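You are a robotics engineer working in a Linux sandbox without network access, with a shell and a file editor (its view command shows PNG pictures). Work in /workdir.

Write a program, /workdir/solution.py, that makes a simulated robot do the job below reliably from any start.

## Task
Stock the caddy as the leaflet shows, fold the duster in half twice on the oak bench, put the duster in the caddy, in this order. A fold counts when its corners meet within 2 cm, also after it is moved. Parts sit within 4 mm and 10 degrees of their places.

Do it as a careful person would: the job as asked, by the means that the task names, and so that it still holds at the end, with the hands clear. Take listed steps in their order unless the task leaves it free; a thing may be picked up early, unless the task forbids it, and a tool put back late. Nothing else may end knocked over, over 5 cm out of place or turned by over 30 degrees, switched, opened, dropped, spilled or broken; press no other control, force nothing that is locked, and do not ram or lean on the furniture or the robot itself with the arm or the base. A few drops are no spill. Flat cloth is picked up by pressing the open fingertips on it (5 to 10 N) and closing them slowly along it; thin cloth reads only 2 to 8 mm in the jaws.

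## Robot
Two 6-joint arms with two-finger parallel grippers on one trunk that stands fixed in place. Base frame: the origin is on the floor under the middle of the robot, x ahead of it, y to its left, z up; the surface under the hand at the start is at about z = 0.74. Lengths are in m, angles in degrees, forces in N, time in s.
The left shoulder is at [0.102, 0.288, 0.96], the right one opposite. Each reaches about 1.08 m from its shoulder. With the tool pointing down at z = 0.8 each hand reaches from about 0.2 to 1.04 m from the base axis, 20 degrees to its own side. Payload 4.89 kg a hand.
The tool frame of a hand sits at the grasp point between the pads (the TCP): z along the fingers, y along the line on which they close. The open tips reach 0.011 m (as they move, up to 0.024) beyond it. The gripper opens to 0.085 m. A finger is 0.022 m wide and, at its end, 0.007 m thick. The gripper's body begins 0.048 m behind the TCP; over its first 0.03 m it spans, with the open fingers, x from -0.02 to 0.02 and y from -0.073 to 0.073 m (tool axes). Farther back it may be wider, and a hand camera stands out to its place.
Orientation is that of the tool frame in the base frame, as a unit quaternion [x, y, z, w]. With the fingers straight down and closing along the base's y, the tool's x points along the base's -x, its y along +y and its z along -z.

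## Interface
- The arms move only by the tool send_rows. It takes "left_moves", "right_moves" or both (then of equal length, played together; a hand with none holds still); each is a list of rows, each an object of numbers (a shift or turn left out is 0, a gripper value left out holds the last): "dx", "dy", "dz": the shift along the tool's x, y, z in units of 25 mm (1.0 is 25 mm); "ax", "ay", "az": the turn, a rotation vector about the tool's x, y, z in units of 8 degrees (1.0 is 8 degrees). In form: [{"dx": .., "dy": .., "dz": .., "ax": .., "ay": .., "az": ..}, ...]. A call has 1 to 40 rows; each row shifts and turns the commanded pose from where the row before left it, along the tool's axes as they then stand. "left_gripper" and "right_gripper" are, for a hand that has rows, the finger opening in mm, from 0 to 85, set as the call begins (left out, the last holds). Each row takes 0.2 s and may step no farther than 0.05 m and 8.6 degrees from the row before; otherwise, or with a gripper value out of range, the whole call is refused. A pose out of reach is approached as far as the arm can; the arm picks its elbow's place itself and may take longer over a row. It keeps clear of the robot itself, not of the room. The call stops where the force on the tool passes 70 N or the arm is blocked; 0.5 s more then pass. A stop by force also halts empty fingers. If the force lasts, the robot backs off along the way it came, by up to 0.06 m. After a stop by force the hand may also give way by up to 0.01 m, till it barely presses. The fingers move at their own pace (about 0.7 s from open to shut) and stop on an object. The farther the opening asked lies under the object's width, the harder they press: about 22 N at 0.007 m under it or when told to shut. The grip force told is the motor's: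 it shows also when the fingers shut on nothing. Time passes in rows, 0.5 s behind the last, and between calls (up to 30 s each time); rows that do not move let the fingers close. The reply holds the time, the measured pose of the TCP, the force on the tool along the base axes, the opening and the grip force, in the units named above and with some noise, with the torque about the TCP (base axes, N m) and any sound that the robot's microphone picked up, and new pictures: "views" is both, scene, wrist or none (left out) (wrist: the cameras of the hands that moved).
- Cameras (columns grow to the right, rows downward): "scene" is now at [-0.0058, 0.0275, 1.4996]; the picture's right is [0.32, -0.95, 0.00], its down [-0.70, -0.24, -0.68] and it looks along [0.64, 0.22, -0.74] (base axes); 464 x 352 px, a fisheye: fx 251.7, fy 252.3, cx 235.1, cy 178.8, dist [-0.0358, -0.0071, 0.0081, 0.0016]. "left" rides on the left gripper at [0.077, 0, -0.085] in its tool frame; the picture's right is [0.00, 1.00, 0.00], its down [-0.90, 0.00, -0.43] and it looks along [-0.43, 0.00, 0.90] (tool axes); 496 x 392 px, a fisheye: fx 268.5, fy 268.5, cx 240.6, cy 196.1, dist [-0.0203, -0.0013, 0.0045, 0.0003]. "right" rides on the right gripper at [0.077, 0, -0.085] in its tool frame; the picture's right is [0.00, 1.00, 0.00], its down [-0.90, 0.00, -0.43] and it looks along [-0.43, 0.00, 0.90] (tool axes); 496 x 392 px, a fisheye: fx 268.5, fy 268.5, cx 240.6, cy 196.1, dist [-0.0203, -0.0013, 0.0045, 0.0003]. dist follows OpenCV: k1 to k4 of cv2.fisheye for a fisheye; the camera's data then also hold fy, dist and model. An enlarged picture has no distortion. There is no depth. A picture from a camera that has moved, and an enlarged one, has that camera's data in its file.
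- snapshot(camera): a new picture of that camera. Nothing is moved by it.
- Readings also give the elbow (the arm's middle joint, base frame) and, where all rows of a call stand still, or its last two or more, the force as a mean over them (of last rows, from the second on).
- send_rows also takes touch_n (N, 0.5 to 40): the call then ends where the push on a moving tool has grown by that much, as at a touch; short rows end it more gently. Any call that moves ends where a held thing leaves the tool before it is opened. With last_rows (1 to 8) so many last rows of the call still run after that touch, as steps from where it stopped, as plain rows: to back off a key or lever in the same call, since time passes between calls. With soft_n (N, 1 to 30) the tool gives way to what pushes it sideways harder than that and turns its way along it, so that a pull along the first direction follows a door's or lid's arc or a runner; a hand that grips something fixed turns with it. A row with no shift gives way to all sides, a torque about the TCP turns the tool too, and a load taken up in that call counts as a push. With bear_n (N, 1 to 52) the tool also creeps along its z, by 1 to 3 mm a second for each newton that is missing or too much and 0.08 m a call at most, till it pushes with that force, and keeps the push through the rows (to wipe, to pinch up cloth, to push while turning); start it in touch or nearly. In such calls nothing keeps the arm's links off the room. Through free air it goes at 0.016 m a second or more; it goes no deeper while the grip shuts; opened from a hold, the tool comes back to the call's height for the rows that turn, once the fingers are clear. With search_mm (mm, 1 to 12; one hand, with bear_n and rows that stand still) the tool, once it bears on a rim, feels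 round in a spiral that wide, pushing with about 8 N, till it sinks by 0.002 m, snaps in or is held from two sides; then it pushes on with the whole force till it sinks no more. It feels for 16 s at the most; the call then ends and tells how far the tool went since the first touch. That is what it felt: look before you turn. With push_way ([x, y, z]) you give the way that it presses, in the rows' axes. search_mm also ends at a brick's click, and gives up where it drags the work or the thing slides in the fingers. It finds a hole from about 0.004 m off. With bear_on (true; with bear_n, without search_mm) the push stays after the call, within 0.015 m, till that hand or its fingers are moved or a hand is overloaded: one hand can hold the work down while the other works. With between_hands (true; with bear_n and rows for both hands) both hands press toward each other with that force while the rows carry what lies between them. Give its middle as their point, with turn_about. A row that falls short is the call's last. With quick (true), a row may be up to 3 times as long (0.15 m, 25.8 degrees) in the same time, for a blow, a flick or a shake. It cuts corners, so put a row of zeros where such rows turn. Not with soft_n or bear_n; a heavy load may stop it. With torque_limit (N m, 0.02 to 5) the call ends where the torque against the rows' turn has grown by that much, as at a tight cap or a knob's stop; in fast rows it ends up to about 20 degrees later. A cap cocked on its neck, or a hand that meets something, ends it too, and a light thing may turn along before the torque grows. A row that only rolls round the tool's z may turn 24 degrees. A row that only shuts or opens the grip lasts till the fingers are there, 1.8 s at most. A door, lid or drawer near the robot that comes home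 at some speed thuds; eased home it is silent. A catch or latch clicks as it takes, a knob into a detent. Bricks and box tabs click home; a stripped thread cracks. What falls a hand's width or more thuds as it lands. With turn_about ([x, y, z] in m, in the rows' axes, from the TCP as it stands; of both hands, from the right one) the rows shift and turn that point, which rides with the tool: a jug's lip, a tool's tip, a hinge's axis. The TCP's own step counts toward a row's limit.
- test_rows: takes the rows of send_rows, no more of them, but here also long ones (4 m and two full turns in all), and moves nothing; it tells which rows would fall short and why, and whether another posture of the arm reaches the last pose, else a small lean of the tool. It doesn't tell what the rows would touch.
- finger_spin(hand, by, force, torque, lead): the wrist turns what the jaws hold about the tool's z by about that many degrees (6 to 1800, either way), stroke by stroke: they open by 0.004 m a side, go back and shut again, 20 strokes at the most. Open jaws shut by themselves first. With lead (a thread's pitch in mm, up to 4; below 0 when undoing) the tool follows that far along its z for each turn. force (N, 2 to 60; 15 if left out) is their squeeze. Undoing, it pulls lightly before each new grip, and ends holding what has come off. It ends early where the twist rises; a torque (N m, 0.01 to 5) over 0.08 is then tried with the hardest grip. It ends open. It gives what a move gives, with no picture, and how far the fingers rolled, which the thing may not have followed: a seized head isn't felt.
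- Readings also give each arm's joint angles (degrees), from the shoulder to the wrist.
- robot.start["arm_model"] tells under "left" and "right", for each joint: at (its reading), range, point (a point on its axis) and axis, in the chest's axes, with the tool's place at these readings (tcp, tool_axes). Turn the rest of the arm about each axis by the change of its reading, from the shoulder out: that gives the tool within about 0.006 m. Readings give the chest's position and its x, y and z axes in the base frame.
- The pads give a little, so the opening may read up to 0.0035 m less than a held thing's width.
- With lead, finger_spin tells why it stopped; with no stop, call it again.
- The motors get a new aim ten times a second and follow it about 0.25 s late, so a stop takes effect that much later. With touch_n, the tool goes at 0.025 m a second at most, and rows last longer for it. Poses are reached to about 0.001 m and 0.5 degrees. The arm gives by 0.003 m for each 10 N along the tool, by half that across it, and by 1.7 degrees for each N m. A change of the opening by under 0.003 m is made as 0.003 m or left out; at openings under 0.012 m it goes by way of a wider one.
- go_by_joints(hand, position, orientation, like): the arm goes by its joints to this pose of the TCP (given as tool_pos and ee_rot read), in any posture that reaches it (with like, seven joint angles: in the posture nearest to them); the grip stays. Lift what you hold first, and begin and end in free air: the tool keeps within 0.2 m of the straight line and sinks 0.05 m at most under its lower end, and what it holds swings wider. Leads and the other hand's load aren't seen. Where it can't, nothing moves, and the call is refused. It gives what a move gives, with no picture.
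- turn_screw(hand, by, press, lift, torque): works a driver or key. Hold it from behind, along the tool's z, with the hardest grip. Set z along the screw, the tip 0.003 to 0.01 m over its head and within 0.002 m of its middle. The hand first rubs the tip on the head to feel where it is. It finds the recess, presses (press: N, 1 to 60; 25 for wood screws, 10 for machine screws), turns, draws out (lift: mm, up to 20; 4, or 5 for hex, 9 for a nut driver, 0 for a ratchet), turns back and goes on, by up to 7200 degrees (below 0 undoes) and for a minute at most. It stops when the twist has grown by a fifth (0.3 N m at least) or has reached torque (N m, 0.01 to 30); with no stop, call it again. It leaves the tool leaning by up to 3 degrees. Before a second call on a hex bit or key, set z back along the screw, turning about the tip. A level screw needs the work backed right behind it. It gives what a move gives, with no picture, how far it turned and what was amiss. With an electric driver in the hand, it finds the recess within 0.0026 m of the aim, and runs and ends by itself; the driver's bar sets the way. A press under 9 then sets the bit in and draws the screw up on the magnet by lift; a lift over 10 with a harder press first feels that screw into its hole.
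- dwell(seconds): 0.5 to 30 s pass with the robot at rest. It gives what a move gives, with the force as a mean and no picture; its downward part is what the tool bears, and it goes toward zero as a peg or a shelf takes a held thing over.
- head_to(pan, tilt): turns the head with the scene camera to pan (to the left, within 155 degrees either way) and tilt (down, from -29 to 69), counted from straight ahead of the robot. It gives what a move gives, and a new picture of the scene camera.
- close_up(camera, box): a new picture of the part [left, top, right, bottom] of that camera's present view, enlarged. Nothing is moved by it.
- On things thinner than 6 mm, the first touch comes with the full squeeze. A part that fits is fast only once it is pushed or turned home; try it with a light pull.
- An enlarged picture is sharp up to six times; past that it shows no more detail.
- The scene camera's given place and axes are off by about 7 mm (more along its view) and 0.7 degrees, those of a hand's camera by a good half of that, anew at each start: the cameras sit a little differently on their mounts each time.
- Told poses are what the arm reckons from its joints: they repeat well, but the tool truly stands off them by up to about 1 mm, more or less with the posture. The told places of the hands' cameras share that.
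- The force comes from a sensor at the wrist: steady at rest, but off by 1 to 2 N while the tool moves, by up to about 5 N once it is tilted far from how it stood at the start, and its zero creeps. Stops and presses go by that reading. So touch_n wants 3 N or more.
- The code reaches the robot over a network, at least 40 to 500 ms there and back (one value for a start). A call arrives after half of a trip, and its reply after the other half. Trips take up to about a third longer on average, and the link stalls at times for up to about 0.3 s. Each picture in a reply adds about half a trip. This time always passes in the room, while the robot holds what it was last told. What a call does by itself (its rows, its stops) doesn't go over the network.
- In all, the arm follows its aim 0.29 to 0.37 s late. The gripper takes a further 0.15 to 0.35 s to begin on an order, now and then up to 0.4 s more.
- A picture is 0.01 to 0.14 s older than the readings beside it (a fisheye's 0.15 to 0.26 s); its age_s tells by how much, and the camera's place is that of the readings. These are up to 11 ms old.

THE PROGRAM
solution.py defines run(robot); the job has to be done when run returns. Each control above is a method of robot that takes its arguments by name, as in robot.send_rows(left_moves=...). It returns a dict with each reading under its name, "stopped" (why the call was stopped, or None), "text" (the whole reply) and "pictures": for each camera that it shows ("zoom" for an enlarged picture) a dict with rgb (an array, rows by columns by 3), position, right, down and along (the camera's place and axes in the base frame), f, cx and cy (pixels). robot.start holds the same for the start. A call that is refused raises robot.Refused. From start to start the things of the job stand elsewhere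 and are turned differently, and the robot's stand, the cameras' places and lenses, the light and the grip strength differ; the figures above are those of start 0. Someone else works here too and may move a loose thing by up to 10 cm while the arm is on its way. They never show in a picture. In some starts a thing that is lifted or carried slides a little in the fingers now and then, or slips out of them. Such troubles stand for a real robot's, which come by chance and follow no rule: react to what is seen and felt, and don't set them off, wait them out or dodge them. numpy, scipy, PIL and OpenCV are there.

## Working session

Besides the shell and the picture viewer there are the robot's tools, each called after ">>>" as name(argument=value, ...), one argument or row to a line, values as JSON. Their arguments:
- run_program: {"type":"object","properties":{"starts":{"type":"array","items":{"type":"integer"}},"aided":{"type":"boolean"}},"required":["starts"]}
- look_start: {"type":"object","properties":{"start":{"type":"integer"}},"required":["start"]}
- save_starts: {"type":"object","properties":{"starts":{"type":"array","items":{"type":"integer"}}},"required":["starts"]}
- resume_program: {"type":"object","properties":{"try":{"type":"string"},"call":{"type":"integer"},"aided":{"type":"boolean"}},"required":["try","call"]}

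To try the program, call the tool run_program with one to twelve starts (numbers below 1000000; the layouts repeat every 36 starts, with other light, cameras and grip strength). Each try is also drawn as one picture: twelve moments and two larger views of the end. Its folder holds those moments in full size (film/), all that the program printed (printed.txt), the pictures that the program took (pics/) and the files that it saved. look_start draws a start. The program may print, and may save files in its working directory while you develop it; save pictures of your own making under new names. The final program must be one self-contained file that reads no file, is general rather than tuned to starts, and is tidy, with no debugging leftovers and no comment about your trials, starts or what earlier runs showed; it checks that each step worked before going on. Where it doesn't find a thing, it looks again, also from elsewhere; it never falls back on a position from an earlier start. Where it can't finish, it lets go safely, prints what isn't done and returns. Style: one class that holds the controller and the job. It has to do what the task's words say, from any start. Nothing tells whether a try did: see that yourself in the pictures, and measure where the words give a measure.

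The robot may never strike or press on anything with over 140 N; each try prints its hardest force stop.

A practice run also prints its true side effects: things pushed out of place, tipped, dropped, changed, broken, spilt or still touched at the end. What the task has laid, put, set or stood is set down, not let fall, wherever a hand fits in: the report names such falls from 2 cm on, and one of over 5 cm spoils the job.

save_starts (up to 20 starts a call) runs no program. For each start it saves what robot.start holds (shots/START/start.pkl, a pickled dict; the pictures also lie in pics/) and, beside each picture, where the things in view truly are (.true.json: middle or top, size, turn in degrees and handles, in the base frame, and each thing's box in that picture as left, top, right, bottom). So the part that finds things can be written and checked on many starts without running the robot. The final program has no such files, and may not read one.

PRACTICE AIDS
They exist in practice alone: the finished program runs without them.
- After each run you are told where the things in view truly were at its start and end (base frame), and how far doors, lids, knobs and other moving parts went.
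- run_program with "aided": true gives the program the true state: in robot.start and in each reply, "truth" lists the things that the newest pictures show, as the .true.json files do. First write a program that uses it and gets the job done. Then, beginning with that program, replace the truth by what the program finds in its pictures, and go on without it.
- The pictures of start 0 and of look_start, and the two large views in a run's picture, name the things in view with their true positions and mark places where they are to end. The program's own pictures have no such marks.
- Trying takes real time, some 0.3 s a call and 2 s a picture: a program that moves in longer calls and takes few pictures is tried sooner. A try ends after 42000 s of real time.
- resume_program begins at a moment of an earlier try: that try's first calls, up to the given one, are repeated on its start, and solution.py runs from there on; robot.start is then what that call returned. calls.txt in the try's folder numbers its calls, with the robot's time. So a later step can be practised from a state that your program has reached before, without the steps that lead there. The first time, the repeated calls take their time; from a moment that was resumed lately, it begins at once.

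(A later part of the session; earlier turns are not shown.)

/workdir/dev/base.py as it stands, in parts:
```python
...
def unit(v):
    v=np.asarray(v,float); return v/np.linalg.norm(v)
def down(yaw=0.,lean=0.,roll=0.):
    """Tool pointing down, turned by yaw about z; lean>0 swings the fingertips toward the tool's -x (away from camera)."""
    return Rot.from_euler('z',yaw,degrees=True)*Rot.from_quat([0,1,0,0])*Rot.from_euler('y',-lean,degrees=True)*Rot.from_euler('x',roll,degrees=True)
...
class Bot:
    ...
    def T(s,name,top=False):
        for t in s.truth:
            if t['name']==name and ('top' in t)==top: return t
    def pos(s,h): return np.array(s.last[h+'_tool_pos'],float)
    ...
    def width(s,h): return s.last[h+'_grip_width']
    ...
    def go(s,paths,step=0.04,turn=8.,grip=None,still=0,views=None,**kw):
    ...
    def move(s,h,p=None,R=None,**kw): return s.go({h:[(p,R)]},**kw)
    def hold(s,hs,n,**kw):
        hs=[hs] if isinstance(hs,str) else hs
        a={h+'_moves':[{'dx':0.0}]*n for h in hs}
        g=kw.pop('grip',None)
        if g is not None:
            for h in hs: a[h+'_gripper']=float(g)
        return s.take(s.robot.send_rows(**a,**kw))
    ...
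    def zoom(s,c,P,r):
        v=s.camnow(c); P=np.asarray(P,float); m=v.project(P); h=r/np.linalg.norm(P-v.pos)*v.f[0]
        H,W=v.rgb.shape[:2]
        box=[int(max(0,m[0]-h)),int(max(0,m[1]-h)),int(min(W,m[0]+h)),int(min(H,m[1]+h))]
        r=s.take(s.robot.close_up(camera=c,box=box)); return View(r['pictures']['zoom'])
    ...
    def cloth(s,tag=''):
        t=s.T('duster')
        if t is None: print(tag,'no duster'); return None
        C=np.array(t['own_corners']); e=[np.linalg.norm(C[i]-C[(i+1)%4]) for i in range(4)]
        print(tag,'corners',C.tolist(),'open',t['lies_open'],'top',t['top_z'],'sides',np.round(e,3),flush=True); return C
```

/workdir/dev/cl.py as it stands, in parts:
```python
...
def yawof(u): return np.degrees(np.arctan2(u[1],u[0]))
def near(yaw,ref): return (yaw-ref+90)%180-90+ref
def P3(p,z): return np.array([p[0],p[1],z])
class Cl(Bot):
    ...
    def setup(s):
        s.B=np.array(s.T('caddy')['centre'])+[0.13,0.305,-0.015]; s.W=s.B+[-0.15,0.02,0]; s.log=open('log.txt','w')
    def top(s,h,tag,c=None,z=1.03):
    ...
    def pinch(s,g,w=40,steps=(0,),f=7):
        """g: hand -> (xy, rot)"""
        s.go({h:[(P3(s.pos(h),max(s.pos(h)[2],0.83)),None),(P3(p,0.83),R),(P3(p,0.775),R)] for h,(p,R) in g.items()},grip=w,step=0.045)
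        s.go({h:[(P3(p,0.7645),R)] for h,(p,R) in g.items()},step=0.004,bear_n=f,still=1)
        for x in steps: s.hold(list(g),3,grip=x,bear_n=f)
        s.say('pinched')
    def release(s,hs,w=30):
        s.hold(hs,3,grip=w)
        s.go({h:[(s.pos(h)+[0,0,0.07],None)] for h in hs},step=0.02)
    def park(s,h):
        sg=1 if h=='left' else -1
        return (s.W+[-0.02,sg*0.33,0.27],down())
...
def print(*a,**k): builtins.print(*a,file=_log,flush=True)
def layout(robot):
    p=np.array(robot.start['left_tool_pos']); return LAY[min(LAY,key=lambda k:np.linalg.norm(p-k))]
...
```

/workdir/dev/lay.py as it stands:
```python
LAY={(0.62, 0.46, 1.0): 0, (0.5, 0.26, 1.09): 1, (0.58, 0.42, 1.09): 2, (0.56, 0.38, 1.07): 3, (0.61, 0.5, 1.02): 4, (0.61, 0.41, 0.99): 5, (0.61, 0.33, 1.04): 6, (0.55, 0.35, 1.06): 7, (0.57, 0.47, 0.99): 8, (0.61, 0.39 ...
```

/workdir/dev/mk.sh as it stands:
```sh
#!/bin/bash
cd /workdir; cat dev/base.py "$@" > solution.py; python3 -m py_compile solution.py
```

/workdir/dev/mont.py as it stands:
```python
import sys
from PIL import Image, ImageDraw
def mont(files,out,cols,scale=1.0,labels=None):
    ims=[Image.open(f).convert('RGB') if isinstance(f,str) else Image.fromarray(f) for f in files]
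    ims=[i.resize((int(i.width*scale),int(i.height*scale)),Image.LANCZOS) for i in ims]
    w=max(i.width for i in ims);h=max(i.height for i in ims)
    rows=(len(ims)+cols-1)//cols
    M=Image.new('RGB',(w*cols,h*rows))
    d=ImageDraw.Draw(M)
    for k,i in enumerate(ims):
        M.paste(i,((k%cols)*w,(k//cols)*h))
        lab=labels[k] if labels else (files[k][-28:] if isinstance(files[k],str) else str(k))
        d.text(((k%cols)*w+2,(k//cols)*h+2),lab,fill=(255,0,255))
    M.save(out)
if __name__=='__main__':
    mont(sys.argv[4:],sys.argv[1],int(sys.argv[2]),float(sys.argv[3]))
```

>>> run_program(
  starts=[0,1,4,5,7,11,20,22],
  aided=true,
)

```text
start 0: the program ran to its end; ended at 210 s after 83 calls; force stops 0; side effects: none; picture: runs/007_start0/film.png
truly, at the start (base frame, m): stubby brush middle [0.499, 0.344, 0.786], turned -158.0 degrees; air puffer middle [0.643, 0.434, 0.795], turned 141.0 degrees; cleaner bottle middle [0.582, 0.459, 0.785], turned 41.0 degrees; swab tube middle [0.435, 0.467, 0.783], turned -29.0 degrees; duster middle [0.638, 0.136, 0.759], its own corners [[0.581, 0.111, 0.741], [0.549, 0.187, 0.741], [0.624, 0.12, 0.776], [0.659, 0.075, 0.741]], 21% lying open; oak bench top [0.678, 0.08, 0.74], turned -90.0 degrees; caddy top [0.521, -0.225, 0.746], turned -90.0 degrees; cleaning job board middle [0.548, 0.415, 0.744], turned -90.0 degrees; caddy middle [0.548, -0.225, 0.755], turned -90.0 degrees; leaflet middle [0.846, 0.062, 0.873], turned -99.0 degrees
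truly, at the end (base frame, m): stubby brush middle [0.499, 0.344, 0.786], turned -158.0 degrees; air puffer middle [0.643, 0.434, 0.795], turned 141.0 degrees; cleaner bottle middle [0.582, 0.459, 0.785], turned 41.0 degrees; swab tube middle [0.435, 0.467, 0.783], turned -29.0 degrees; duster middle [0.561, 0.098, 0.744], its own corners [[0.468, -0.033, 0.741], [0.705, -0.05, 0.757], [0.713, 0.246, 0.744], [0.406, 0.249, 0.741]], 86% lying open; oak bench top [0.678, 0.08, 0.74], turned -90.0 degrees; caddy top [0.521, -0.225, 0.746], turned -90.0 degrees; leaflet middle [0.846, 0.062, 0.873], turned -99.0 degrees; caddy middle [0.548, -0.225, 0.755], turned -90.0 degrees; cleaning job board middle [0.548, 0.415, 0.744], turned -90.0 degrees

start 1: the program ran to its end; ended at 192 s after 75 calls; force stops 0; side effects: none; picture: runs/007_start1/film.png
truly, at the start (base frame, m): stubby brush middle [0.679, 0.364, 0.786], turned -134.0 degrees; air puffer middle [0.487, 0.298, 0.795], turned -100.0 degrees; cleaner bottle middle [0.474, 0.385, 0.785], turned 51.0 degrees; swab tube middle [0.609, 0.349, 0.783], turned -93.0 degrees; duster middle [0.688, 0.004, 0.761], its own corners [[0.632, -0.032, 0.741], [0.588, 0.054, 0.741], [0.728, -0.046, 0.779], [0.7, -0.05, 0.745]], 21% lying open; oak bench top [0.728, -0.02, 0.74], turned -90.0 degrees; caddy top [0.571, -0.325, 0.746], turned -90.0 degrees; caddy middle [0.598, -0.325, 0.755], turned -90.0 degrees; cleaning job board middle [0.59, 0.312, 0.744], turned -91.0 degrees; leaflet middle [0.874, 0.042, 0.873], turned -96.0 degrees
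truly, at the end (base frame, m): stubby brush middle [0.679, 0.364, 0.786], turned -134.0 degrees; air puffer middle [0.487, 0.298, 0.795], turned -100.0 degrees; cleaner bottle middle [0.474, 0.385, 0.785], turned 51.0 degrees; swab tube middle [0.609, 0.349, 0.783], turned -93.0 degrees; duster middle [0.568, 0.104, 0.754], its own corners [[0.748, 0.147, 0.749], [0.501, 0.178, 0.741], [0.614, 0.014, 0.746], [0.439, 0.174, 0.745]], 30% lying open; oak bench top [0.728, -0.02, 0.74], turned -90.0 degrees; caddy top [0.571, -0.325, 0.746], turned -90.0 degrees; leaflet middle [0.877, 0.043, 0.873], turned -96.0 degrees; cleaning job board middle [0.59, 0.312, 0.744], turned -91.0 degrees

start 4: the program ran to its end; ended at 317 s after 100 calls; force stops 0; side effects: none; picture: runs/007_start4/film.png
truly, at the start (base frame, m): stubby brush middle [0.639, 0.45, 0.786], turned -144.0 degrees; air puffer middle [0.513, 0.48, 0.795], turned -8.0 degrees; cleaner bottle middle [0.668, 0.387, 0.785], turned 97.0 degrees; swab tube middle [0.597, 0.461, 0.783], turned 119.0 degrees; duster middle [0.718, 0.129, 0.762], its own corners [[0.663, 0.102, 0.741], [0.637, 0.184, 0.741], [0.799, 0.139, 0.741], [0.748, 0.027, 0.741]], 22% lying open; oak bench top [0.778, 0.13, 0.74], turned -90.0 degrees; caddy top [0.621, -0.175, 0.746], turned -90.0 degrees; cleaning job board middle [0.623, 0.431, 0.744], turned -103.0 degrees; caddy middle [0.648, -0.175, 0.755], turned -90.0 degrees
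truly, at the end (base frame, m): stubby brush middle [0.703, 0.408, 0.786], turned -153.0 degrees; air puffer middle [0.583, 0.458, 0.795], turned -17.0 degrees; cleaner bottle middle [0.724, 0.343, 0.785], turned 89.0 degrees; swab tube middle [0.664, 0.425, 0.783], turned 110.0 degrees; duster middle [0.754, 0.022, 0.756], its own corners [[0.711, -0.011, 0.742], [0.843, -0.018, 0.741], [0.643, 0.149, 0.75], [0.646, 0.02, 0.744]], 28% lying open; oak bench top [0.778, 0.13, 0.74], turned -90.0 degrees; caddy top [0.621, -0.175, 0.746], turned -90.0 degrees; leaflet middle [0.961, 0.216, 0.873], turned -82.0 degrees; cleaning job board middle [0.683, 0.393, 0.744], turned -112.0 degrees; caddy middle [0.648, -0.175, 0.755], turned -90.0 degrees

start 5: the program ran to its end; ended at 292 s after 91 calls; force stops 0; side effects: none; picture: runs/007_start5/film.png
truly, at the start (base frame, m): stubby brush middle [0.577, 0.311, 0.786], turned -43.0 degrees; air puffer middle [0.426, 0.362, 0.795], turned 84.0 degrees; cleaner bottle middle [0.454, 0.432, 0.785], turned 13.0 degrees; swab tube middle [0.665, 0.39, 0.783], turned 20.0 degrees; duster middle [0.619, 0.037, 0.759], its own corners [[0.56, -0.011, 0.741], [0.527, 0.083, 0.741], [0.69, 0.0, 0.741], [0.666, -0.058, 0.741]], 22% lying open; oak bench top [0.678, 0.03, 0.74], turned -90.0 degrees; caddy top [0.521, -0.275, 0.746], turned -90.0 degrees; cleaning job board middle [0.548, 0.365, 0.744], turned -90.0 degrees; caddy middle [0.548, -0.275, 0.755], turned -90.0 degrees; leaflet middle [0.851, 0.035, 0.873], turned -96.0 degrees
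truly, at the end (base frame, m): stubby brush middle [0.577, 0.311, 0.786], turned -43.0 degrees; air puffer middle [0.426, 0.362, 0.795], turned 84.0 degrees; cleaner bottle middle [0.454, 0.432, 0.785], turned 13.0 degrees; swab tube middle [0.665, 0.39, 0.783], turned 20.0 degrees; duster middle [0.623, 0.043, 0.748], its own corners [[0.552, 0.025, 0.757], [0.701, 0.189, 0.741], [0.611, -0.083, 0.746], [0.515, -0.093, 0.748]], 46% lying open; oak bench top [0.678, 0.03, 0.74], turned -90.0 degrees; caddy top [0.521, -0.275, 0.746], turned -90.0 degrees; leaflet middle [0.851, 0.035, 0.873], turned -96.0 degrees; caddy middle [0.548, -0.275, 0.755], turned -90.0 degrees; cleaning job board middle [0.548, 0.365, 0.744], turned -90.0 degrees

start 7: the program ran to its end; ended at 255 s after 91 calls; force stops 0; side effects: none; picture: runs/007_start7/film.png
truly, at the start (base frame, m): stubby brush middle [0.58, 0.335, 0.786], turned 75.0 degrees; air puffer middle [0.772, 0.321, 0.795], turned -52.0 degrees; cleaner bottle middle [0.665, 0.342, 0.785], turned -105.0 degrees; swab tube middle [0.535, 0.411, 0.783], turned -122.0 degrees; duster middle [0.701, 0.088, 0.759], its own corners [[0.617, 0.042, 0.743], [0.614, 0.15, 0.741], [0.683, 0.078, 0.789], [0.701, -0.017, 0.741]], 22% lying open; oak bench top [0.778, 0.03, 0.74], turned -90.0 degrees; caddy top [0.621, -0.275, 0.746], turned -90.0 degrees; cleaning job board middle [0.648, 0.365, 0.744], turned -90.0 degrees; caddy middle [0.648, -0.275, 0.755], turned -90.0 degrees
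truly, at the end (base frame, m): stubby brush middle [0.58, 0.335, 0.786], turned 75.0 degrees; air puffer middle [0.772, 0.321, 0.795], turned -52.0 degrees; cleaner bottle middle [0.665, 0.342, 0.785], turned -105.0 degrees; swab tube middle [0.535, 0.411, 0.783], turned -122.0 degrees; duster middle [0.63, 0.159, 0.753], its own corners [[0.667, 0.076, 0.741], [0.534, 0.155, 0.741], [0.808, 0.189, 0.75], [0.552, 0.137, 0.76]], 29% lying open; oak bench top [0.778, 0.03, 0.74], turned -90.0 degrees; caddy top [0.621, -0.275, 0.746], turned -90.0 degrees; leaflet middle [0.957, 0.008, 0.873], turned -89.0 degrees; caddy middle [0.648, -0.275, 0.755], turned -90.0 degrees; cleaning job board middle [0.648, 0.365, 0.744], turned -90.0 degrees

start 11: the program ran to its end; ended at 312 s after 107 calls; force stops 0; side effects: none; picture: runs/007_start11/film.png
truly, at the start (base frame, m): stubby brush middle [0.706, 0.239, 0.786], turned -49.0 degrees; air puffer middle [0.658, 0.329, 0.795], turned -95.0 degrees; cleaner bottle middle [0.574, 0.37, 0.785], turned -78.0 degrees; swab tube middle [0.623, 0.257, 0.783], turned -23.0 degrees; duster middle [0.633, -0.029, 0.761], its own corners [[0.58, -0.069, 0.741], [0.535, 0.012, 0.743], [0.632, -0.047, 0.795], [0.679, -0.14, 0.741]], 22% lying open; oak bench top [0.728, -0.02, 0.74], turned -90.0 degrees; caddy top [0.571, -0.325, 0.746], turned -90.0 degrees; cleaning job board middle [0.593, 0.312, 0.744], turned -90.0 degrees; caddy middle [0.598, -0.325, 0.755], turned -90.0 degrees; leaflet middle [0.864, -0.034, 0.873], turned -94.0 degrees
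truly, at the end (base frame, m): stubby brush middle [0.706, 0.239, 0.786], turned -49.0 degrees; air puffer middle [0.658, 0.329, 0.795], turned -95.0 degrees; cleaner bottle middle [0.574, 0.37, 0.785], turned -78.0 degrees; swab tube middle [0.623, 0.257, 0.783], turned -23.0 degrees; duster middle [0.561, 0.101, 0.758], its own corners [[0.562, 0.148, 0.741], [0.505, 0.141, 0.746], [0.751, 0.104, 0.745], [0.477, 0.139, 0.741]], 24% lying open; oak bench top [0.728, -0.02, 0.74], turned -90.0 degrees; caddy top [0.571, -0.325, 0.746], turned -90.0 degrees; leaflet middle [0.865, -0.034, 0.873], turned -94.0 degrees; caddy middle [0.598, -0.325, 0.755], turned -90.0 degrees; cleaning job board middle [0.593, 0.312, 0.744], turned -90.0 degrees

start 20: the program ran to its end; ended at 288 s after 109 calls; force stops 0; side effects: none; picture: runs/007_start20/film.png
truly, at the start (base frame, m): stubby brush middle [0.635, 0.315, 0.786], turned -50.0 degrees; air puffer middle [0.575, 0.363, 0.795], turned 119.0 degrees; cleaner bottle middle [0.654, 0.38, 0.785], turned 6.0 degrees; swab tube middle [0.489, 0.259, 0.783], turned 29.0 degrees; duster middle [0.673, 0.027, 0.758], its own corners [[0.613, -0.005, 0.741], [0.573, 0.067, 0.741], [0.671, 0.001, 0.785], [0.709, -0.049, 0.741]], 20% lying open; oak bench top [0.728, -0.02, 0.74], turned -90.0 degrees; caddy top [0.571, -0.325, 0.746], turned -90.0 degrees; caddy middle [0.598, -0.325, 0.755], turned -90.0 degrees; leaflet middle [0.863, 0.055, 0.873], turned -85.0 degrees; cleaning job board middle [0.575, 0.306, 0.744], turned -86.0 degrees
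truly, at the end (base frame, m): stubby brush middle [0.635, 0.315, 0.786], turned -50.0 degrees; air puffer middle [0.575, 0.363, 0.795], turned 119.0 degrees; cleaner bottle middle [0.654, 0.38, 0.785], turned 6.0 degrees; swab tube middle [0.489, 0.259, 0.783], turned 29.0 degrees; duster middle [0.616, 0.001, 0.743], its own corners [[0.461, 0.158, 0.742], [0.476, -0.158, 0.741], [0.733, -0.145, 0.741], [0.726, 0.152, 0.753]], 84% lying open; oak bench top [0.728, -0.02, 0.74], turned -90.0 degrees; caddy top [0.571, -0.325, 0.746], turned -90.0 degrees; leaflet middle [0.867, 0.054, 0.873], turned -85.0 degrees; caddy middle [0.598, -0.325, 0.755], turned -90.0 degrees; cleaning job board middle [0.575, 0.306, 0.744], turned -86.0 degrees

start 22: the program ran to its end; ended at 271 s after 91 calls; force stops 0; side effects: none; picture: runs/007_start22/film.png
truly, at the start (base frame, m): stubby brush middle [0.493, 0.339, 0.786], turned 45.0 degrees; air puffer middle [0.668, 0.241, 0.795], turned -75.0 degrees; cleaner bottle middle [0.543, 0.32, 0.785], turned -101.0 degrees; swab tube middle [0.654, 0.387, 0.783], turned -114.0 degrees; duster middle [0.606, -0.007, 0.757], its own corners [[0.545, -0.045, 0.741], [0.492, 0.009, 0.744], [0.672, -0.014, 0.741], [0.618, -0.083, 0.746]], 25% lying open; oak bench top [0.678, -0.02, 0.74], turned -90.0 degrees; caddy top [0.521, -0.325, 0.746], turned -90.0 degrees; cleaning job board middle [0.548, 0.315, 0.744], turned -90.0 degrees; caddy middle [0.548, -0.325, 0.755], turned -90.0 degrees; leaflet middle [0.863, 0.05, 0.873], turned -95.0 degrees
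truly, at the end (base frame, m): stubby brush middle [0.48, 0.327, 0.786], turned 45.0 degrees; air puffer middle [0.589, 0.181, 0.761], turned 140.0 degrees; cleaner bottle middle [0.531, 0.309, 0.785], turned -100.0 degrees; swab tube middle [0.64, 0.375, 0.783], turned -115.0 degrees; duster middle [0.618, -0.049, 0.747], its own corners [[0.692, 0.149, 0.743], [0.705, -0.137, 0.753], [0.48, -0.187, 0.746], [0.672, -0.112, 0.751]], 41% lying open; oak bench top [0.678, -0.02, 0.74], turned -90.0 degrees; caddy top [0.507, -0.331, 0.746], turned -87.0 degrees; leaflet middle [0.863, 0.05, 0.873], turned -95.0 degrees; caddy middle [0.534, -0.329, 0.755], turned -87.0 degrees; cleaning job board middle [0.535, 0.303, 0.744], turned -90.0 degrees
```

```bash
cd /workdir; N=$(ls -d runs/* | tail -1 | cut -c6-8); for D in runs/${N}_*; do echo $D; grep -E "^(ERR|roll|exposed|end)" $D/log.txt | cut -c1-90 | sed 's/np.float64//g'; grep ^laid $D/log.txt | sed 's/.*open/open/'; done
```

```text
runs/007_start0
exposed [1] []
exposed [2, 3] [((0.2630304164920856), 2, 3)]
exposed [2, 3] [((0.30053452380716594), 2, 3)]
exposed [2, 3] [((0.30053452380716594), 2, 3)]
exposed [3] []
exposed [1, 2, 3] [((0.31282902678619834), 1, 2), ((0.2479899191499526
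open 0.49 top 0.776 sides [0.252 0.291 0.262 0.081]
open 0.29 top 0.787 sides [0.043 0.208 0.291 0.191]
open 0.3 top 0.785 sides [0.043 0.206 0.301 0.192]
open 0.3 top 0.785 sides [0.043 0.206 0.301 0.192]
open 0.68 top 0.77 sides [0.144 0.313 0.269 0.259]
open 0.8 top 0.764 sides [0.222 0.291 0.289 0.289]
runs/007_start1
exposed [1] []
exposed [0, 1, 3] [((0.2806136133547337), 0, 1), ((0.30909707213107024
exposed [0, 2, 3] [((0.2371202226719602), 2, 3), ((0.3102031592360078)
exposed [0, 2, 3] [((0.2371202226719602), 2, 3), ((0.3102031592360078)
exposed [0, 2, 3] [((0.2371202226719602), 2, 3), ((0.3102031592360078)
exposed [0, 2, 3] [((0.2371202226719602), 2, 3), ((0.3102031592360078)
open 0.68 top 0.782 sides [0.278 0.277 0.151 0.311]
open 0.3 top 0.787 sides [0.251 0.2   0.237 0.312]
open 0.3 top 0.785 sides [0.249 0.199 0.237 0.31 ]
open 0.3 top 0.785 sides [0.249 0.199 0.237 0.31 ]
open 0.3 top 0.785 sides [0.249 0.199 0.237 0.31 ]
open 0.3 top 0.785 sides [0.249 0.199 0.237 0.31 ]
runs/007_start11
exposed [1, 3] []
exposed [2, 3] [((0.30729301977103224), 2, 3)]
exposed [2] []
exposed [2] []
exposed [2] []
exposed [2] []
open 0.66 top 0.775 sides [0.221 0.268 0.305 0.182]
open 0.22 top 0.786 sides [0.068 0.285 0.3   0.069]
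open 0.26 top 0.789 sides [0.06  0.259 0.284 0.086]
open 0.25 top 0.792 sides [0.064 0.259 0.276 0.078]
open 0.33 top 0.776 sides [0.144 0.25  0.287 0.144]
open 0.24 top 0.794 sides [0.059 0.245 0.273 0.086]
runs/007_start20
exposed [1] []
exposed [0, 2, 3] [((0.1459965753022994), 2, 3), ((0.2891729586251108)
exposed [] []
exposed [0, 3] [((0.1061414151026827), 3, 0)]
exposed [0] []
exposed [3] []
open 0.71 top 0.77 sides [0.246 0.298 0.145 0.289]
open 0.26 top 0.783 sides [0.29  0.131 0.088 0.24 ]
open 0.1 top 1.083 sides [0.102 0.112 0.243 0.215]
open 0.24 top 0.781 sides [0.267 0.048 0.053 0.272]
open 0.23 top 0.78 sides [0.244 0.121 0.167 0.286]
open 0.82 top 0.765 sides [0.316 0.264 0.275 0.264]
runs/007_start22
exposed [1, 3] []
exposed [0, 3] [((0.31487140232164623), 3, 0)]
exposed [0, 2, 3] [((0.21418916872708574), 2, 3), ((0.3093234553020511
exposed [0, 2, 3] [((0.21418916872708574), 2, 3), ((0.3093234553020511
exposed [] []
exposed [0] []
open 0.64 top 0.78 sides [0.286 0.285 0.128 0.314]
open 0.37 top 0.797 sides [0.256 0.187 0.214 0.293]
open 0.38 top 0.796 sides [0.272 0.187 0.214 0.309]
open 0.32 top 0.775 sides [0.219 0.163 0.178 0.201]
open 0.25 top 0.784 sides [0.161 0.144 0.207 0.098]
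open 0.38 top 0.769 sides [0.262 0.226 0.213 0.236]
runs/007_start4
exposed [1, 3] []
exposed [2, 3] [((0.16261303760769), 2, 3)]
exposed [1, 2] [((0.24629656920062856), 1, 2)]
exposed [3] []
exposed [2] []
exposed [1, 2] [((0.2353423038894622), 1, 2)]
open 0.43 top 0.772 sides [0.188 0.284 0.164 0.144]
open 0.3 top 0.786 sides [0.035 0.276 0.242 0.073]
open 0.23 top 0.794 sides [0.118 0.223 0.201 0.174]
open 0.37 top 0.773 sides [0.094 0.054 0.215 0.09 ]
open 0.22 top 0.805 sides [0.083 0.253 0.222 0.079]
open 0.24 top 0.801 sides [0.128 0.251 0.127 0.069]
runs/007_start5
exposed [1, 3] []
exposed [1, 2, 3] [((0.2893544539142261), 1, 2), ((0.23705906437004265
exposed [1, 3] []
exposed [1, 2, 3] [((0.2546860812843921), 1, 2), ((0.20081832585697945
exposed [1, 2, 3] [((0.2967456823611761), 1, 2), ((0.19627786426390528
exposed [1, 3] []
open 0.56 top 0.776 sides [0.254 0.291 0.236 0.097]
open 0.55 top 0.778 sides [0.241 0.297 0.257 0.114]
open 0.45 top 0.79 sides [0.251 0.276 0.199 0.086]
open 0.5 top 0.784 sides [0.197 0.294 0.221 0.132]
open 0.53 top 0.781 sides [0.177 0.294 0.199 0.178]
open 0.43 top 0.783 sides [0.221 0.288 0.098 0.123]
runs/007_start7
exposed [1, 3] []
exposed [1, 2, 3] [((0.23862313383240946), 1, 2), ((0.2819219750214587
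exposed [1, 2] [((0.31144501922490275), 1, 2)]
exposed [2] []
exposed [0, 2] []
exposed [1, 2] [((0.3058512710452582), 1, 2)]
open 0.57 top 0.779 sides [0.268 0.27  0.281 0.087]
open 0.24 top 0.793 sides [0.09  0.298 0.298 0.091]
open 0.31 top 0.788 sides [0.145 0.277 0.287 0.152]
open 0.28 top 0.785 sides [0.032 0.28  0.26  0.111]
open 0.59 top 0.783 sides [0.163 0.3   0.283 0.078]
open 0.28 top 0.787 sides [0.155 0.267 0.252 0.131]
```

```bash
cd /workdir; head -30 runs/007_start0/log.txt | cut -c1-220; python3 dev/mont.py /tmp/m1.png 6 0.52 $(for s in 0 1 7 5; do D=runs/007_start$s; Z=($(ls $D/pics/*zoom.png)); O=($(ls $D/o*_st.png)); echo ${Z[0]} ${O[1]} ${Z[1]} ${O[2]} ${Z[2]} ${O[3]}; done)
```

```text
st corners [[0.581, 0.111, 0.741], [0.549, 0.187, 0.741], [0.624, 0.12, 0.776], [0.659, 0.075, 0.741]] open 0.21 top 0.791 sides [0.082 0.106 0.067 0.086]
  area 0.0203
exposed [1] []
pinched: t=15.8 real=29 stop=None | l [0.5599 0.1809 0.7654] F[-0.7  2.6 10.8] w0.0024 g21.7 | r [ 0.5074 -0.2295  1.0111] F[-0.2  0.3 -0.5] w0.0852 g0.0
kite corners [[0.528, 0.089, 0.741], [0.527, 0.323, 0.785], [0.552, 0.067, 0.742], [0.571, -0.076, 0.741]] open 0.48 top 0.803 sides [0.238 0.261 0.144 0.171]
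  area 0.0507
pinched: t=35.6 real=112 stop=None | l [0.5277 0.31   0.8106] F[0.1 0.2 0.8] w0.0024 g21.7 | r [0.4334 0.0327 0.7658] F[ 0.4 -1.1  7.1] w0.0032 g21.9
hang: t=40.3 real=136 stop=None | l [0.3986 0.2465 1.0998] F[-0.1  0.7  0.3] w0.0024 g22.2 | r [ 0.3974 -0.0472  1.0998] F[ 0.   0.1 -0.4] w0.0032 g22.1
hang corners [[0.438, 0.009, 1.005], [0.398, 0.26, 1.074], [0.405, 0.145, 0.826], [0.417, -0.062, 0.963]] open 0.16 top 1.1 sides [0.263 0.273 0.249 0.085]
laid corners [[0.618, 0.02, 0.742], [0.7, 0.258, 0.751], [0.435, 0.138, 0.741], [0.607, -0.06, 0.741]] open 0.49 top 0.776 sides [0.252 0.291 0.262 0.081]
st corners [[0.619, 0.019, 0.743], [0.681, 0.248, 0.762], [0.436, 0.138, 0.741], [0.608, -0.061, 0.741]] open 0.5 top 0.77 sides [0.238 0.269 0.263 0.081]
  area 0.0496
exposed [2, 3] [(np.float64(0.2630304164920856), 2, 3)]
pinched: t=64.9 real=194 stop=None | l [0.4482 0.1345 0.7656] F[1.4 1.2 6.3] w0.0024 g21.1 | r [ 0.6159 -0.0506  0.765 ] F[ 0.6 -0.6  5.8] w0.0 g16.4
hang: t=69.4 real=213 stop=None | l [0.3976 0.2394 1.0994] F[-0.1  0.3 -0.6] w0.0024 g21.5 | r [ 0.3978 -0.0401  1.0996] F[ 0.  -0.6  0. ] w0.0 g16.2
hang corners [[0.477, 0.175, 0.742], [0.487, 0.184, 0.81], [0.398, 0.252, 1.085], [0.413, 0.276, 0.817]] open 0.12 top 1.087 sides [0.069 0.297 0.269 0.141]
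laid corners [[0.56, 0.165, 0.741], [0.524, 0.142, 0.742], [0.701, 0.25, 0.761], [0.413, 0.287, 0.741]] open 0.29 top 0.787 sides [0.043 0.208 0.291 0.191]
st corners [[0.56, 0.165, 0.741], [0.524, 0.142, 0.743], [0.708, 0.235, 0.742], [0.412, 0.287, 0.741]] open 0.3 top 0.785 sides [0.043 0.206 0.301 0.192]
  area 0.0269
exposed [2, 3] [(np.float64(0.30053452380716594), 2, 3)]
pinched: t=93.5 real=249 stop=None | l [0.4241 0.2847 0.8256] F[0.5 0.8 0.9] w0.0 g15.8 | r [0.6931 0.2197 0.827 ] F[-0.4 -0.5 -0.1] w0.0 g14.6
hang: t=95.8 real=251 stop=None | l [0.4196 0.2861 0.9214] F[-0.2  0.8  0.5] w0.0 g16.4 | r [0.6924 0.2198 0.907 ] F[-0.3 -0.4 -0.4] w0.0 g15.0
hang corners [[0.56, 0.165, 0.741], [0.524, 0.142, 0.743], [0.708, 0.235, 0.742], [0.412, 0.287, 0.741]] open 0.3 top 0.785 sides [0.043 0.206 0.301 0.192]
laid corners [[0.56, 0.165, 0.741], [0.524, 0.142, 0.743], [0.708, 0.235, 0.742], [0.412, 0.287, 0.741]] open 0.3 top 0.785 sides [0.043 0.206 0.301 0.192]
st corners [[0.56, 0.165, 0.741], [0.524, 0.142, 0.743], [0.708, 0.235, 0.742], [0.412, 0.287, 0.741]] open 0.3 top 0.785 sides [0.043 0.206 0.301 0.192]
  area 0.0268
exposed [2, 3] [(np.float64(0.30053452380716594), 2, 3)]
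pinched: t=116.1 real=269 stop=None | l [0.423 0.284 0.824] F[0.6 1.3 0. ] w0.0 g18.0 | r [0.6874 0.2141 0.834 ] F[-0.4 -0.7  0. ] w0.0 g16.3
hang: t=118.5 real=271 stop=None | l [0.4193 0.2853 0.9213] F[-0.1  0.5 -0.1] w0.0 g17.6 | r [0.6874 0.2147 0.9136] F[-0.1 -0.4 -0.2] w0.0 g16.4
hang corners [[0.56, 0.165, 0.741], [0.524, 0.142, 0.743], [0.708, 0.235, 0.742], [0.412, 0.287, 0.741]] open 0.3 top 0.785 sides [0.043 0.206 0.301 0.192]
```

View /tmp/m1.png

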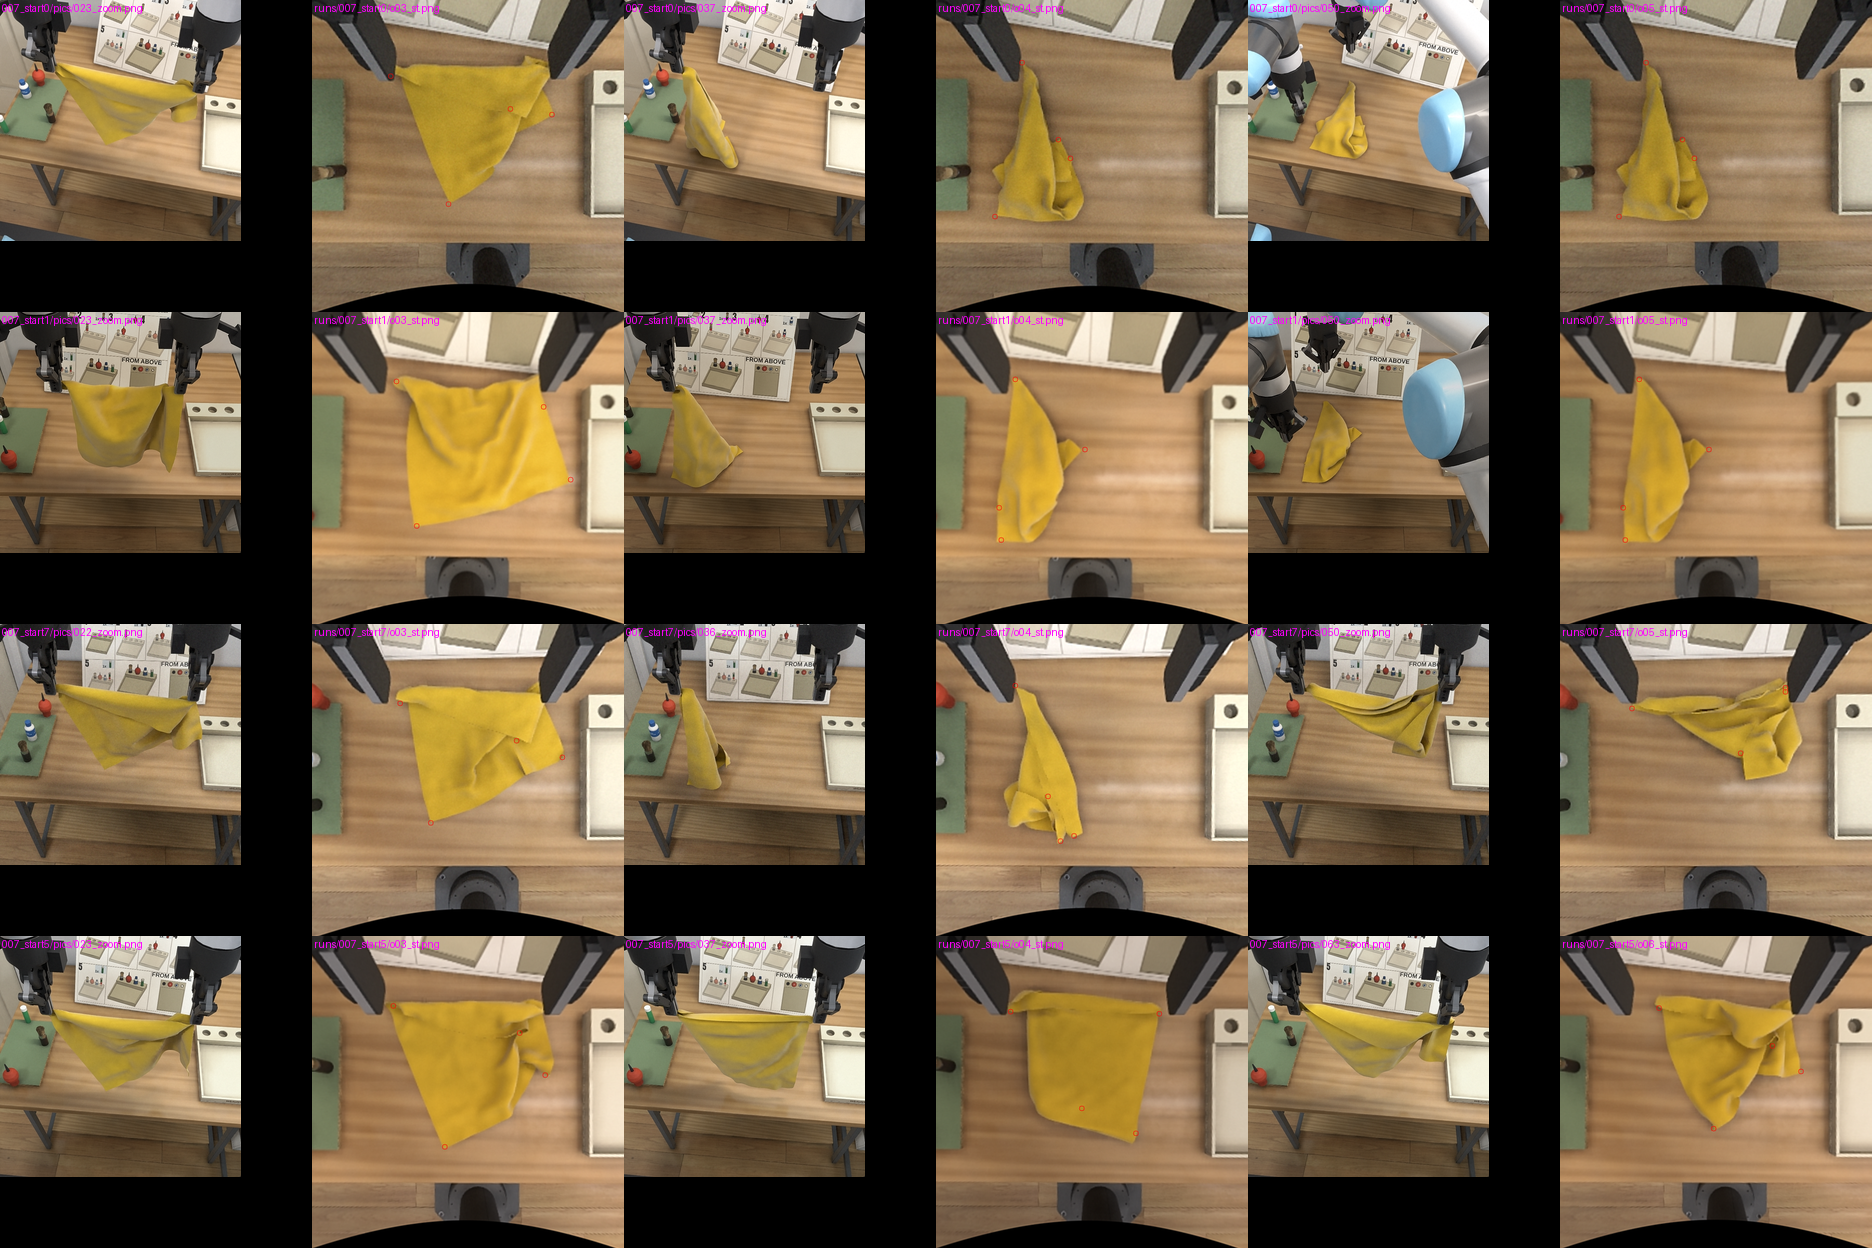

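```bash
cd /workdir
cat > dev/e5.py <<'E'
VAR=[ # name, closing angle to diagonal (90 = across), inset along diagonal, opening, steps, force
 ('d12o40f',90,12,40,(0,),7),('d12o40s',90,12,40,(32,24,16,0),7),('d18o20f',90,18,20,(0,),7),('d18o26s',90,18,26,(20,14,0),7),
 ('d25o30f',90,25,30,(0,),7),('d25o30s',90,25,30,(22,14,0),7),('a12o30f',0,12,30,(0,),7),('a12o30s',0,12,30,(22,14,0),7),
 ('e15o30f',45,15,30,(0,),7),('e15o30s',45,15,30,(22,14,0),7),('d18o30f12',90,18,30,(0,),13),('d18o30f4',90,18,30,(0,),4)]
def run(robot):
    b=Cl(robot); b.setup(); W=b.W; n=layout(robot); s=b
    C=b.cloth('start'); m=np.array(b.T('duster')['centre'])
    c=C[1]; u=unit((m-c)*[1,1,0])
    b.move('right',*b.park('right'))
    b.pinch({'left':(c+u*0.02,down(yawof(u)))})
    b.go({'left':[(b.pos('left')+[0,0,0.1],None),(W+[0,-0.1,0.46],down(-90))]},step=0.045)
    b.go({'left':[(W+[0,-0.08,0.38],None),(W+[0,0.08,0.2],None),(W+[0,0.2,0.1],None),(W+[0,0.18,0.04],None)]},step=0.04)
    b.release(['left']); b.move('left',*b.park('left'))
    out,C=b.top('right','kite',W+[0.03,-0.08,0])
    i=int(np.argmin(C[:,1])); c=C[i]
    o=out[np.argmin(np.hypot(*(out-c[:2]).T))]; u=unit(out[np.hypot(*(out-o).T)<0.04].mean(0)-o); u3=P3(u,0)
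    home=c.copy()
    for k in range(8):
        nm,ang,ins,op,steps,f=VAR[(n*5+k*7)%12]
        c=b.cloth()[i]; R=down(near(yawof(u)+90-ang,60)); p=c[:2]+u*ins/1000
        b.pinch({'right':(p,R)},w=op,steps=steps,f=f)
        q=b.pos('right')
        b.move('right',P3(q,0.81),step=0.015,views='wrist'); c1=b.cloth()[i]; w=b.width('right')
        rel=c1-b.pos('right'); 
        tgt=home[:2]+u*ins/1000
        b.move('right',P3(tgt-u*0.004,0.768),step=0.015)
        b.hold('right',2,grip=20)
        b.move('right',P3(tgt,0.84),down(near(yawof(u),60)),step=0.02,views='wrist'); c2=b.cloth()[i]; e=c2-P3(tgt-u*(0.004+ins/1000),0.741)
        b.zoom('right',c2+u3*0.02,0.045)
        f=lambda v:np.round(np.array([v[:2]@u,v[:2]@[-u[1],u[0]],v[2]])*1000).astype(int)
        print('RES',nm,n,k,'z0',c[2],'zt',q[2],'w',w,'rel',f(rel),'err',f(e))
E
dev/mk.sh dev/lay.py dev/cl.py dev/e5.py
```

```text
(no output)
```

>>> run_program(
  starts=[0,1,2,3,5,7],
  aided=true,
)

```text
start 0: the program ran to its end; ended at 163 s after 81 calls; force stops 0; side effects: none; picture: runs/008_start0/film.png
truly, at the start (base frame, m): stubby brush middle [0.499, 0.344, 0.786], turned -158.0 degrees; air puffer middle [0.643, 0.434, 0.795], turned 141.0 degrees; cleaner bottle middle [0.582, 0.459, 0.785], turned 41.0 degrees; swab tube middle [0.435, 0.467, 0.783], turned -29.0 degrees; duster middle [0.638, 0.136, 0.759], its own corners [[0.581, 0.111, 0.741], [0.549, 0.187, 0.741], [0.624, 0.12, 0.776], [0.659, 0.075, 0.741]], 21% lying open; oak bench top [0.678, 0.08, 0.74], turned -90.0 degrees; caddy top [0.521, -0.225, 0.746], turned -90.0 degrees; cleaning job board middle [0.548, 0.415, 0.744], turned -90.0 degrees; caddy middle [0.548, -0.225, 0.755], turned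 -90.0 degrees; leaflet middle [0.846, 0.062, 0.873], turned -99.0 degrees
truly, at the end (base frame, m): stubby brush middle [0.499, 0.344, 0.786], turned -158.0 degrees; air puffer middle [0.643, 0.434, 0.795], turned 141.0 degrees; cleaner bottle middle [0.582, 0.459, 0.785], turned 41.0 degrees; swab tube middle [0.435, 0.467, 0.783], turned -29.0 degrees; duster middle [0.521, 0.089, 0.753], its own corners [[0.57, 0.109, 0.741], [0.534, 0.281, 0.742], [0.516, 0.07, 0.741], [0.486, -0.098, 0.742]], 40% lying open; oak bench top [0.678, 0.08, 0.74], turned -90.0 degrees; caddy top [0.521, -0.225, 0.746], turned -90.0 degrees; caddy middle [0.548, -0.225, 0.755], turned -90.0 degrees; cleaning job board middle [0.548, 0.415, 0.744], turned -90.0 degrees; leaflet middle [0.846, 0.062, 0.873], turned -99.0 degrees

start 1: the program ran to its end; ended at 183 s after 80 calls; force stops 0; side effects: none; picture: runs/008_start1/film.png
truly, at the start (base frame, m): stubby brush middle [0.679, 0.364, 0.786], turned -134.0 degrees; air puffer middle [0.487, 0.298, 0.795], turned -100.0 degrees; cleaner bottle middle [0.474, 0.385, 0.785], turned 51.0 degrees; swab tube middle [0.609, 0.349, 0.783], turned -93.0 degrees; duster middle [0.688, 0.004, 0.761], its own corners [[0.632, -0.032, 0.741], [0.588, 0.054, 0.741], [0.728, -0.046, 0.779], [0.7, -0.05, 0.745]], 21% lying open; oak bench top [0.728, -0.02, 0.74], turned -90.0 degrees; caddy top [0.571, -0.325, 0.746], turned -90.0 degrees; caddy middle [0.598, -0.325, 0.755], turned -90.0 degrees; cleaning job board middle [0.59, 0.312, 0.744], turned -91.0 degrees; leaflet middle [0.874, 0.042, 0.873], turned -96.0 degrees
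truly, at the end (base frame, m): stubby brush middle [0.679, 0.364, 0.786], turned -134.0 degrees; air puffer middle [0.487, 0.298, 0.795], turned -100.0 degrees; cleaner bottle middle [0.474, 0.385, 0.785], turned 51.0 degrees; swab tube middle [0.609, 0.349, 0.783], turned -93.0 degrees; duster middle [0.6, 0.015, 0.75], its own corners [[0.59, 0.014, 0.741], [0.549, 0.198, 0.742], [0.596, -0.007, 0.741], [0.636, -0.162, 0.758]], 49% lying open; oak bench top [0.728, -0.02, 0.74], turned -90.0 degrees; caddy top [0.571, -0.325, 0.746], turned -90.0 degrees; caddy middle [0.598, -0.325, 0.755], turned -90.0 degrees; cleaning job board middle [0.59, 0.312, 0.744], turned -91.0 degrees; leaflet middle [0.874, 0.042, 0.873], turned -96.0 degrees

start 2: the program ran to its end; ended at 174 s after 80 calls; force stops 0; side effects: none; picture: runs/008_start2/film.png
truly, at the start (base frame, m): stubby brush middle [0.524, 0.291, 0.786], turned -1.0 degrees; air puffer middle [0.649, 0.345, 0.795], turned 60.0 degrees; cleaner bottle middle [0.656, 0.254, 0.754], turned 0.0 degrees; swab tube middle [0.483, 0.337, 0.783], turned -104.0 degrees; duster middle [0.684, 0.045, 0.758], its own corners [[0.628, 0.005, 0.741], [0.589, 0.09, 0.741], [0.742, 0.022, 0.741], [0.697, -0.048, 0.741]], 24% lying open; oak bench top [0.728, 0.03, 0.74], turned -90.0 degrees; caddy top [0.571, -0.275, 0.746], turned -90.0 degrees; caddy middle [0.598, -0.275, 0.755], turned -90.0 degrees; cleaning job board middle [0.598, 0.365, 0.744], turned -90.0 degrees; leaflet middle [0.895, 0.088, 0.873], turned -85.0 degrees
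truly, at the end (base frame, m): stubby brush middle [0.524, 0.291, 0.786], turned -1.0 degrees; air puffer middle [0.649, 0.345, 0.795], turned 60.0 degrees; cleaner bottle middle [0.656, 0.254, 0.754], turned 0.0 degrees; swab tube middle [0.483, 0.337, 0.783], turned -104.0 degrees; duster middle [0.542, -0.016, 0.752], its own corners [[0.585, 0.066, 0.741], [0.524, 0.123, 0.741], [0.565, 0.017, 0.745], [0.496, -0.07, 0.741]], 33% lying open; oak bench top [0.728, 0.03, 0.74], turned -90.0 degrees; caddy top [0.571, -0.275, 0.746], turned -90.0 degrees; cleaning job board middle [0.598, 0.365, 0.744], turned -90.0 degrees; caddy middle [0.598, -0.275, 0.755], turned -90.0 degrees; leaflet middle [0.895, 0.088, 0.873], turned -85.0 degrees

start 3: the program ran to its end; ended at 179 s after 82 calls; force stops 0; side effects: none; picture: runs/008_start3/film.png
truly, at the start (base frame, m): stubby brush middle [0.761, 0.425, 0.752], turned -92.0 degrees; air puffer middle [0.623, 0.42, 0.795], turned -4.0 degrees; cleaner bottle middle [0.509, 0.29, 0.754], turned -2.0 degrees; swab tube middle [0.555, 0.484, 0.783], turned 78.0 degrees; duster middle [0.614, 0.087, 0.759], its own corners [[0.54, 0.021, 0.741], [0.505, 0.121, 0.741], [0.723, 0.087, 0.759], [0.638, 0.004, 0.741]], 26% lying open; oak bench top [0.728, 0.08, 0.74], turned -90.0 degrees; caddy top [0.571, -0.225, 0.746], turned -90.0 degrees; caddy middle [0.598, -0.225, 0.755], turned -90.0 degrees; cleaning job board middle [0.598, 0.415, 0.744], turned -90.0 degrees; leaflet middle [0.891, 0.15, 0.873], turned -87.0 degrees
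truly, at the end (base frame, m): stubby brush middle [0.761, 0.425, 0.752], turned -92.0 degrees; air puffer middle [0.623, 0.42, 0.795], turned -4.0 degrees; cleaner bottle middle [0.509, 0.29, 0.754], turned -2.0 degrees; swab tube middle [0.555, 0.484, 0.783], turned 78.0 degrees; duster middle [0.569, 0.12, 0.754], its own corners [[0.568, 0.194, 0.741], [0.575, 0.281, 0.741], [0.587, 0.106, 0.741], [0.574, -0.054, 0.741]], 31% lying open; oak bench top [0.728, 0.08, 0.74], turned -90.0 degrees; caddy top [0.571, -0.225, 0.746], turned -90.0 degrees; caddy middle [0.598, -0.225, 0.755], turned -90.0 degrees; cleaning job board middle [0.598, 0.415, 0.744], turned -90.0 degrees; leaflet middle [0.891, 0.15, 0.873], turned -87.0 degrees

start 5: the program ran to its end; ended at 191 s after 83 calls; force stops 0; side effects: none; picture: runs/008_start5/film.png
truly, at the start (base frame, m): stubby brush middle [0.577, 0.311, 0.786], turned -43.0 degrees; air puffer middle [0.426, 0.362, 0.795], turned 84.0 degrees; cleaner bottle middle [0.454, 0.432, 0.785], turned 13.0 degrees; swab tube middle [0.665, 0.39, 0.783], turned 20.0 degrees; duster middle [0.619, 0.037, 0.759], its own corners [[0.56, -0.011, 0.741], [0.527, 0.083, 0.741], [0.69, 0.0, 0.741], [0.666, -0.058, 0.741]], 22% lying open; oak bench top [0.678, 0.03, 0.74], turned -90.0 degrees; caddy top [0.521, -0.275, 0.746], turned -90.0 degrees; cleaning job board middle [0.548, 0.365, 0.744], turned -90.0 degrees; caddy middle [0.548, -0.275, 0.755], turned -90.0 degrees; leaflet middle [0.851, 0.035, 0.873], turned -96.0 degrees
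truly, at the end (base frame, m): stubby brush middle [0.577, 0.311, 0.786], turned -43.0 degrees; air puffer middle [0.426, 0.362, 0.795], turned 84.0 degrees; cleaner bottle middle [0.454, 0.432, 0.785], turned 13.0 degrees; swab tube middle [0.665, 0.39, 0.783], turned 20.0 degrees; duster middle [0.525, 0.072, 0.753], its own corners [[0.53, 0.057, 0.741], [0.516, 0.222, 0.741], [0.58, 0.099, 0.741], [0.49, -0.107, 0.741]], 36% lying open; oak bench top [0.678, 0.03, 0.74], turned -90.0 degrees; caddy top [0.521, -0.275, 0.746], turned -90.0 degrees; caddy middle [0.548, -0.275, 0.755], turned -90.0 degrees; cleaning job board middle [0.548, 0.365, 0.744], turned -90.0 degrees; leaflet middle [0.851, 0.035, 0.873], turned -96.0 degrees

start 7: the program ran to its end; ended at 167 s after 81 calls; force stops 0; side effects: none; picture: runs/008_start7/film.png
truly, at the start (base frame, m): stubby brush middle [0.58, 0.335, 0.786], turned 75.0 degrees; air puffer middle [0.772, 0.321, 0.795], turned -52.0 degrees; cleaner bottle middle [0.665, 0.342, 0.785], turned -105.0 degrees; swab tube middle [0.535, 0.411, 0.783], turned -122.0 degrees; duster middle [0.701, 0.088, 0.759], its own corners [[0.617, 0.042, 0.743], [0.614, 0.15, 0.741], [0.683, 0.078, 0.789], [0.701, -0.017, 0.741]], 22% lying open; oak bench top [0.778, 0.03, 0.74], turned -90.0 degrees; caddy top [0.621, -0.275, 0.746], turned -90.0 degrees; cleaning job board middle [0.648, 0.365, 0.744], turned -90.0 degrees; caddy middle [0.648, -0.275, 0.755], turned -90.0 degrees
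truly, at the end (base frame, m): stubby brush middle [0.58, 0.335, 0.786], turned 75.0 degrees; air puffer middle [0.772, 0.321, 0.795], turned -52.0 degrees; cleaner bottle middle [0.665, 0.342, 0.785], turned -105.0 degrees; swab tube middle [0.535, 0.411, 0.783], turned -122.0 degrees; duster middle [0.64, 0.049, 0.758], its own corners [[0.634, 0.08, 0.741], [0.632, 0.234, 0.741], [0.627, 0.059, 0.741], [0.625, -0.121, 0.741]], 32% lying open; oak bench top [0.778, 0.03, 0.74], turned -90.0 degrees; caddy top [0.621, -0.275, 0.746], turned -90.0 degrees; caddy middle [0.648, -0.275, 0.755], turned -90.0 degrees; cleaning job board middle [0.648, 0.365, 0.744], turned -90.0 degrees; leaflet middle [0.957, 0.008, 0.873], turned -89.0 degrees
```

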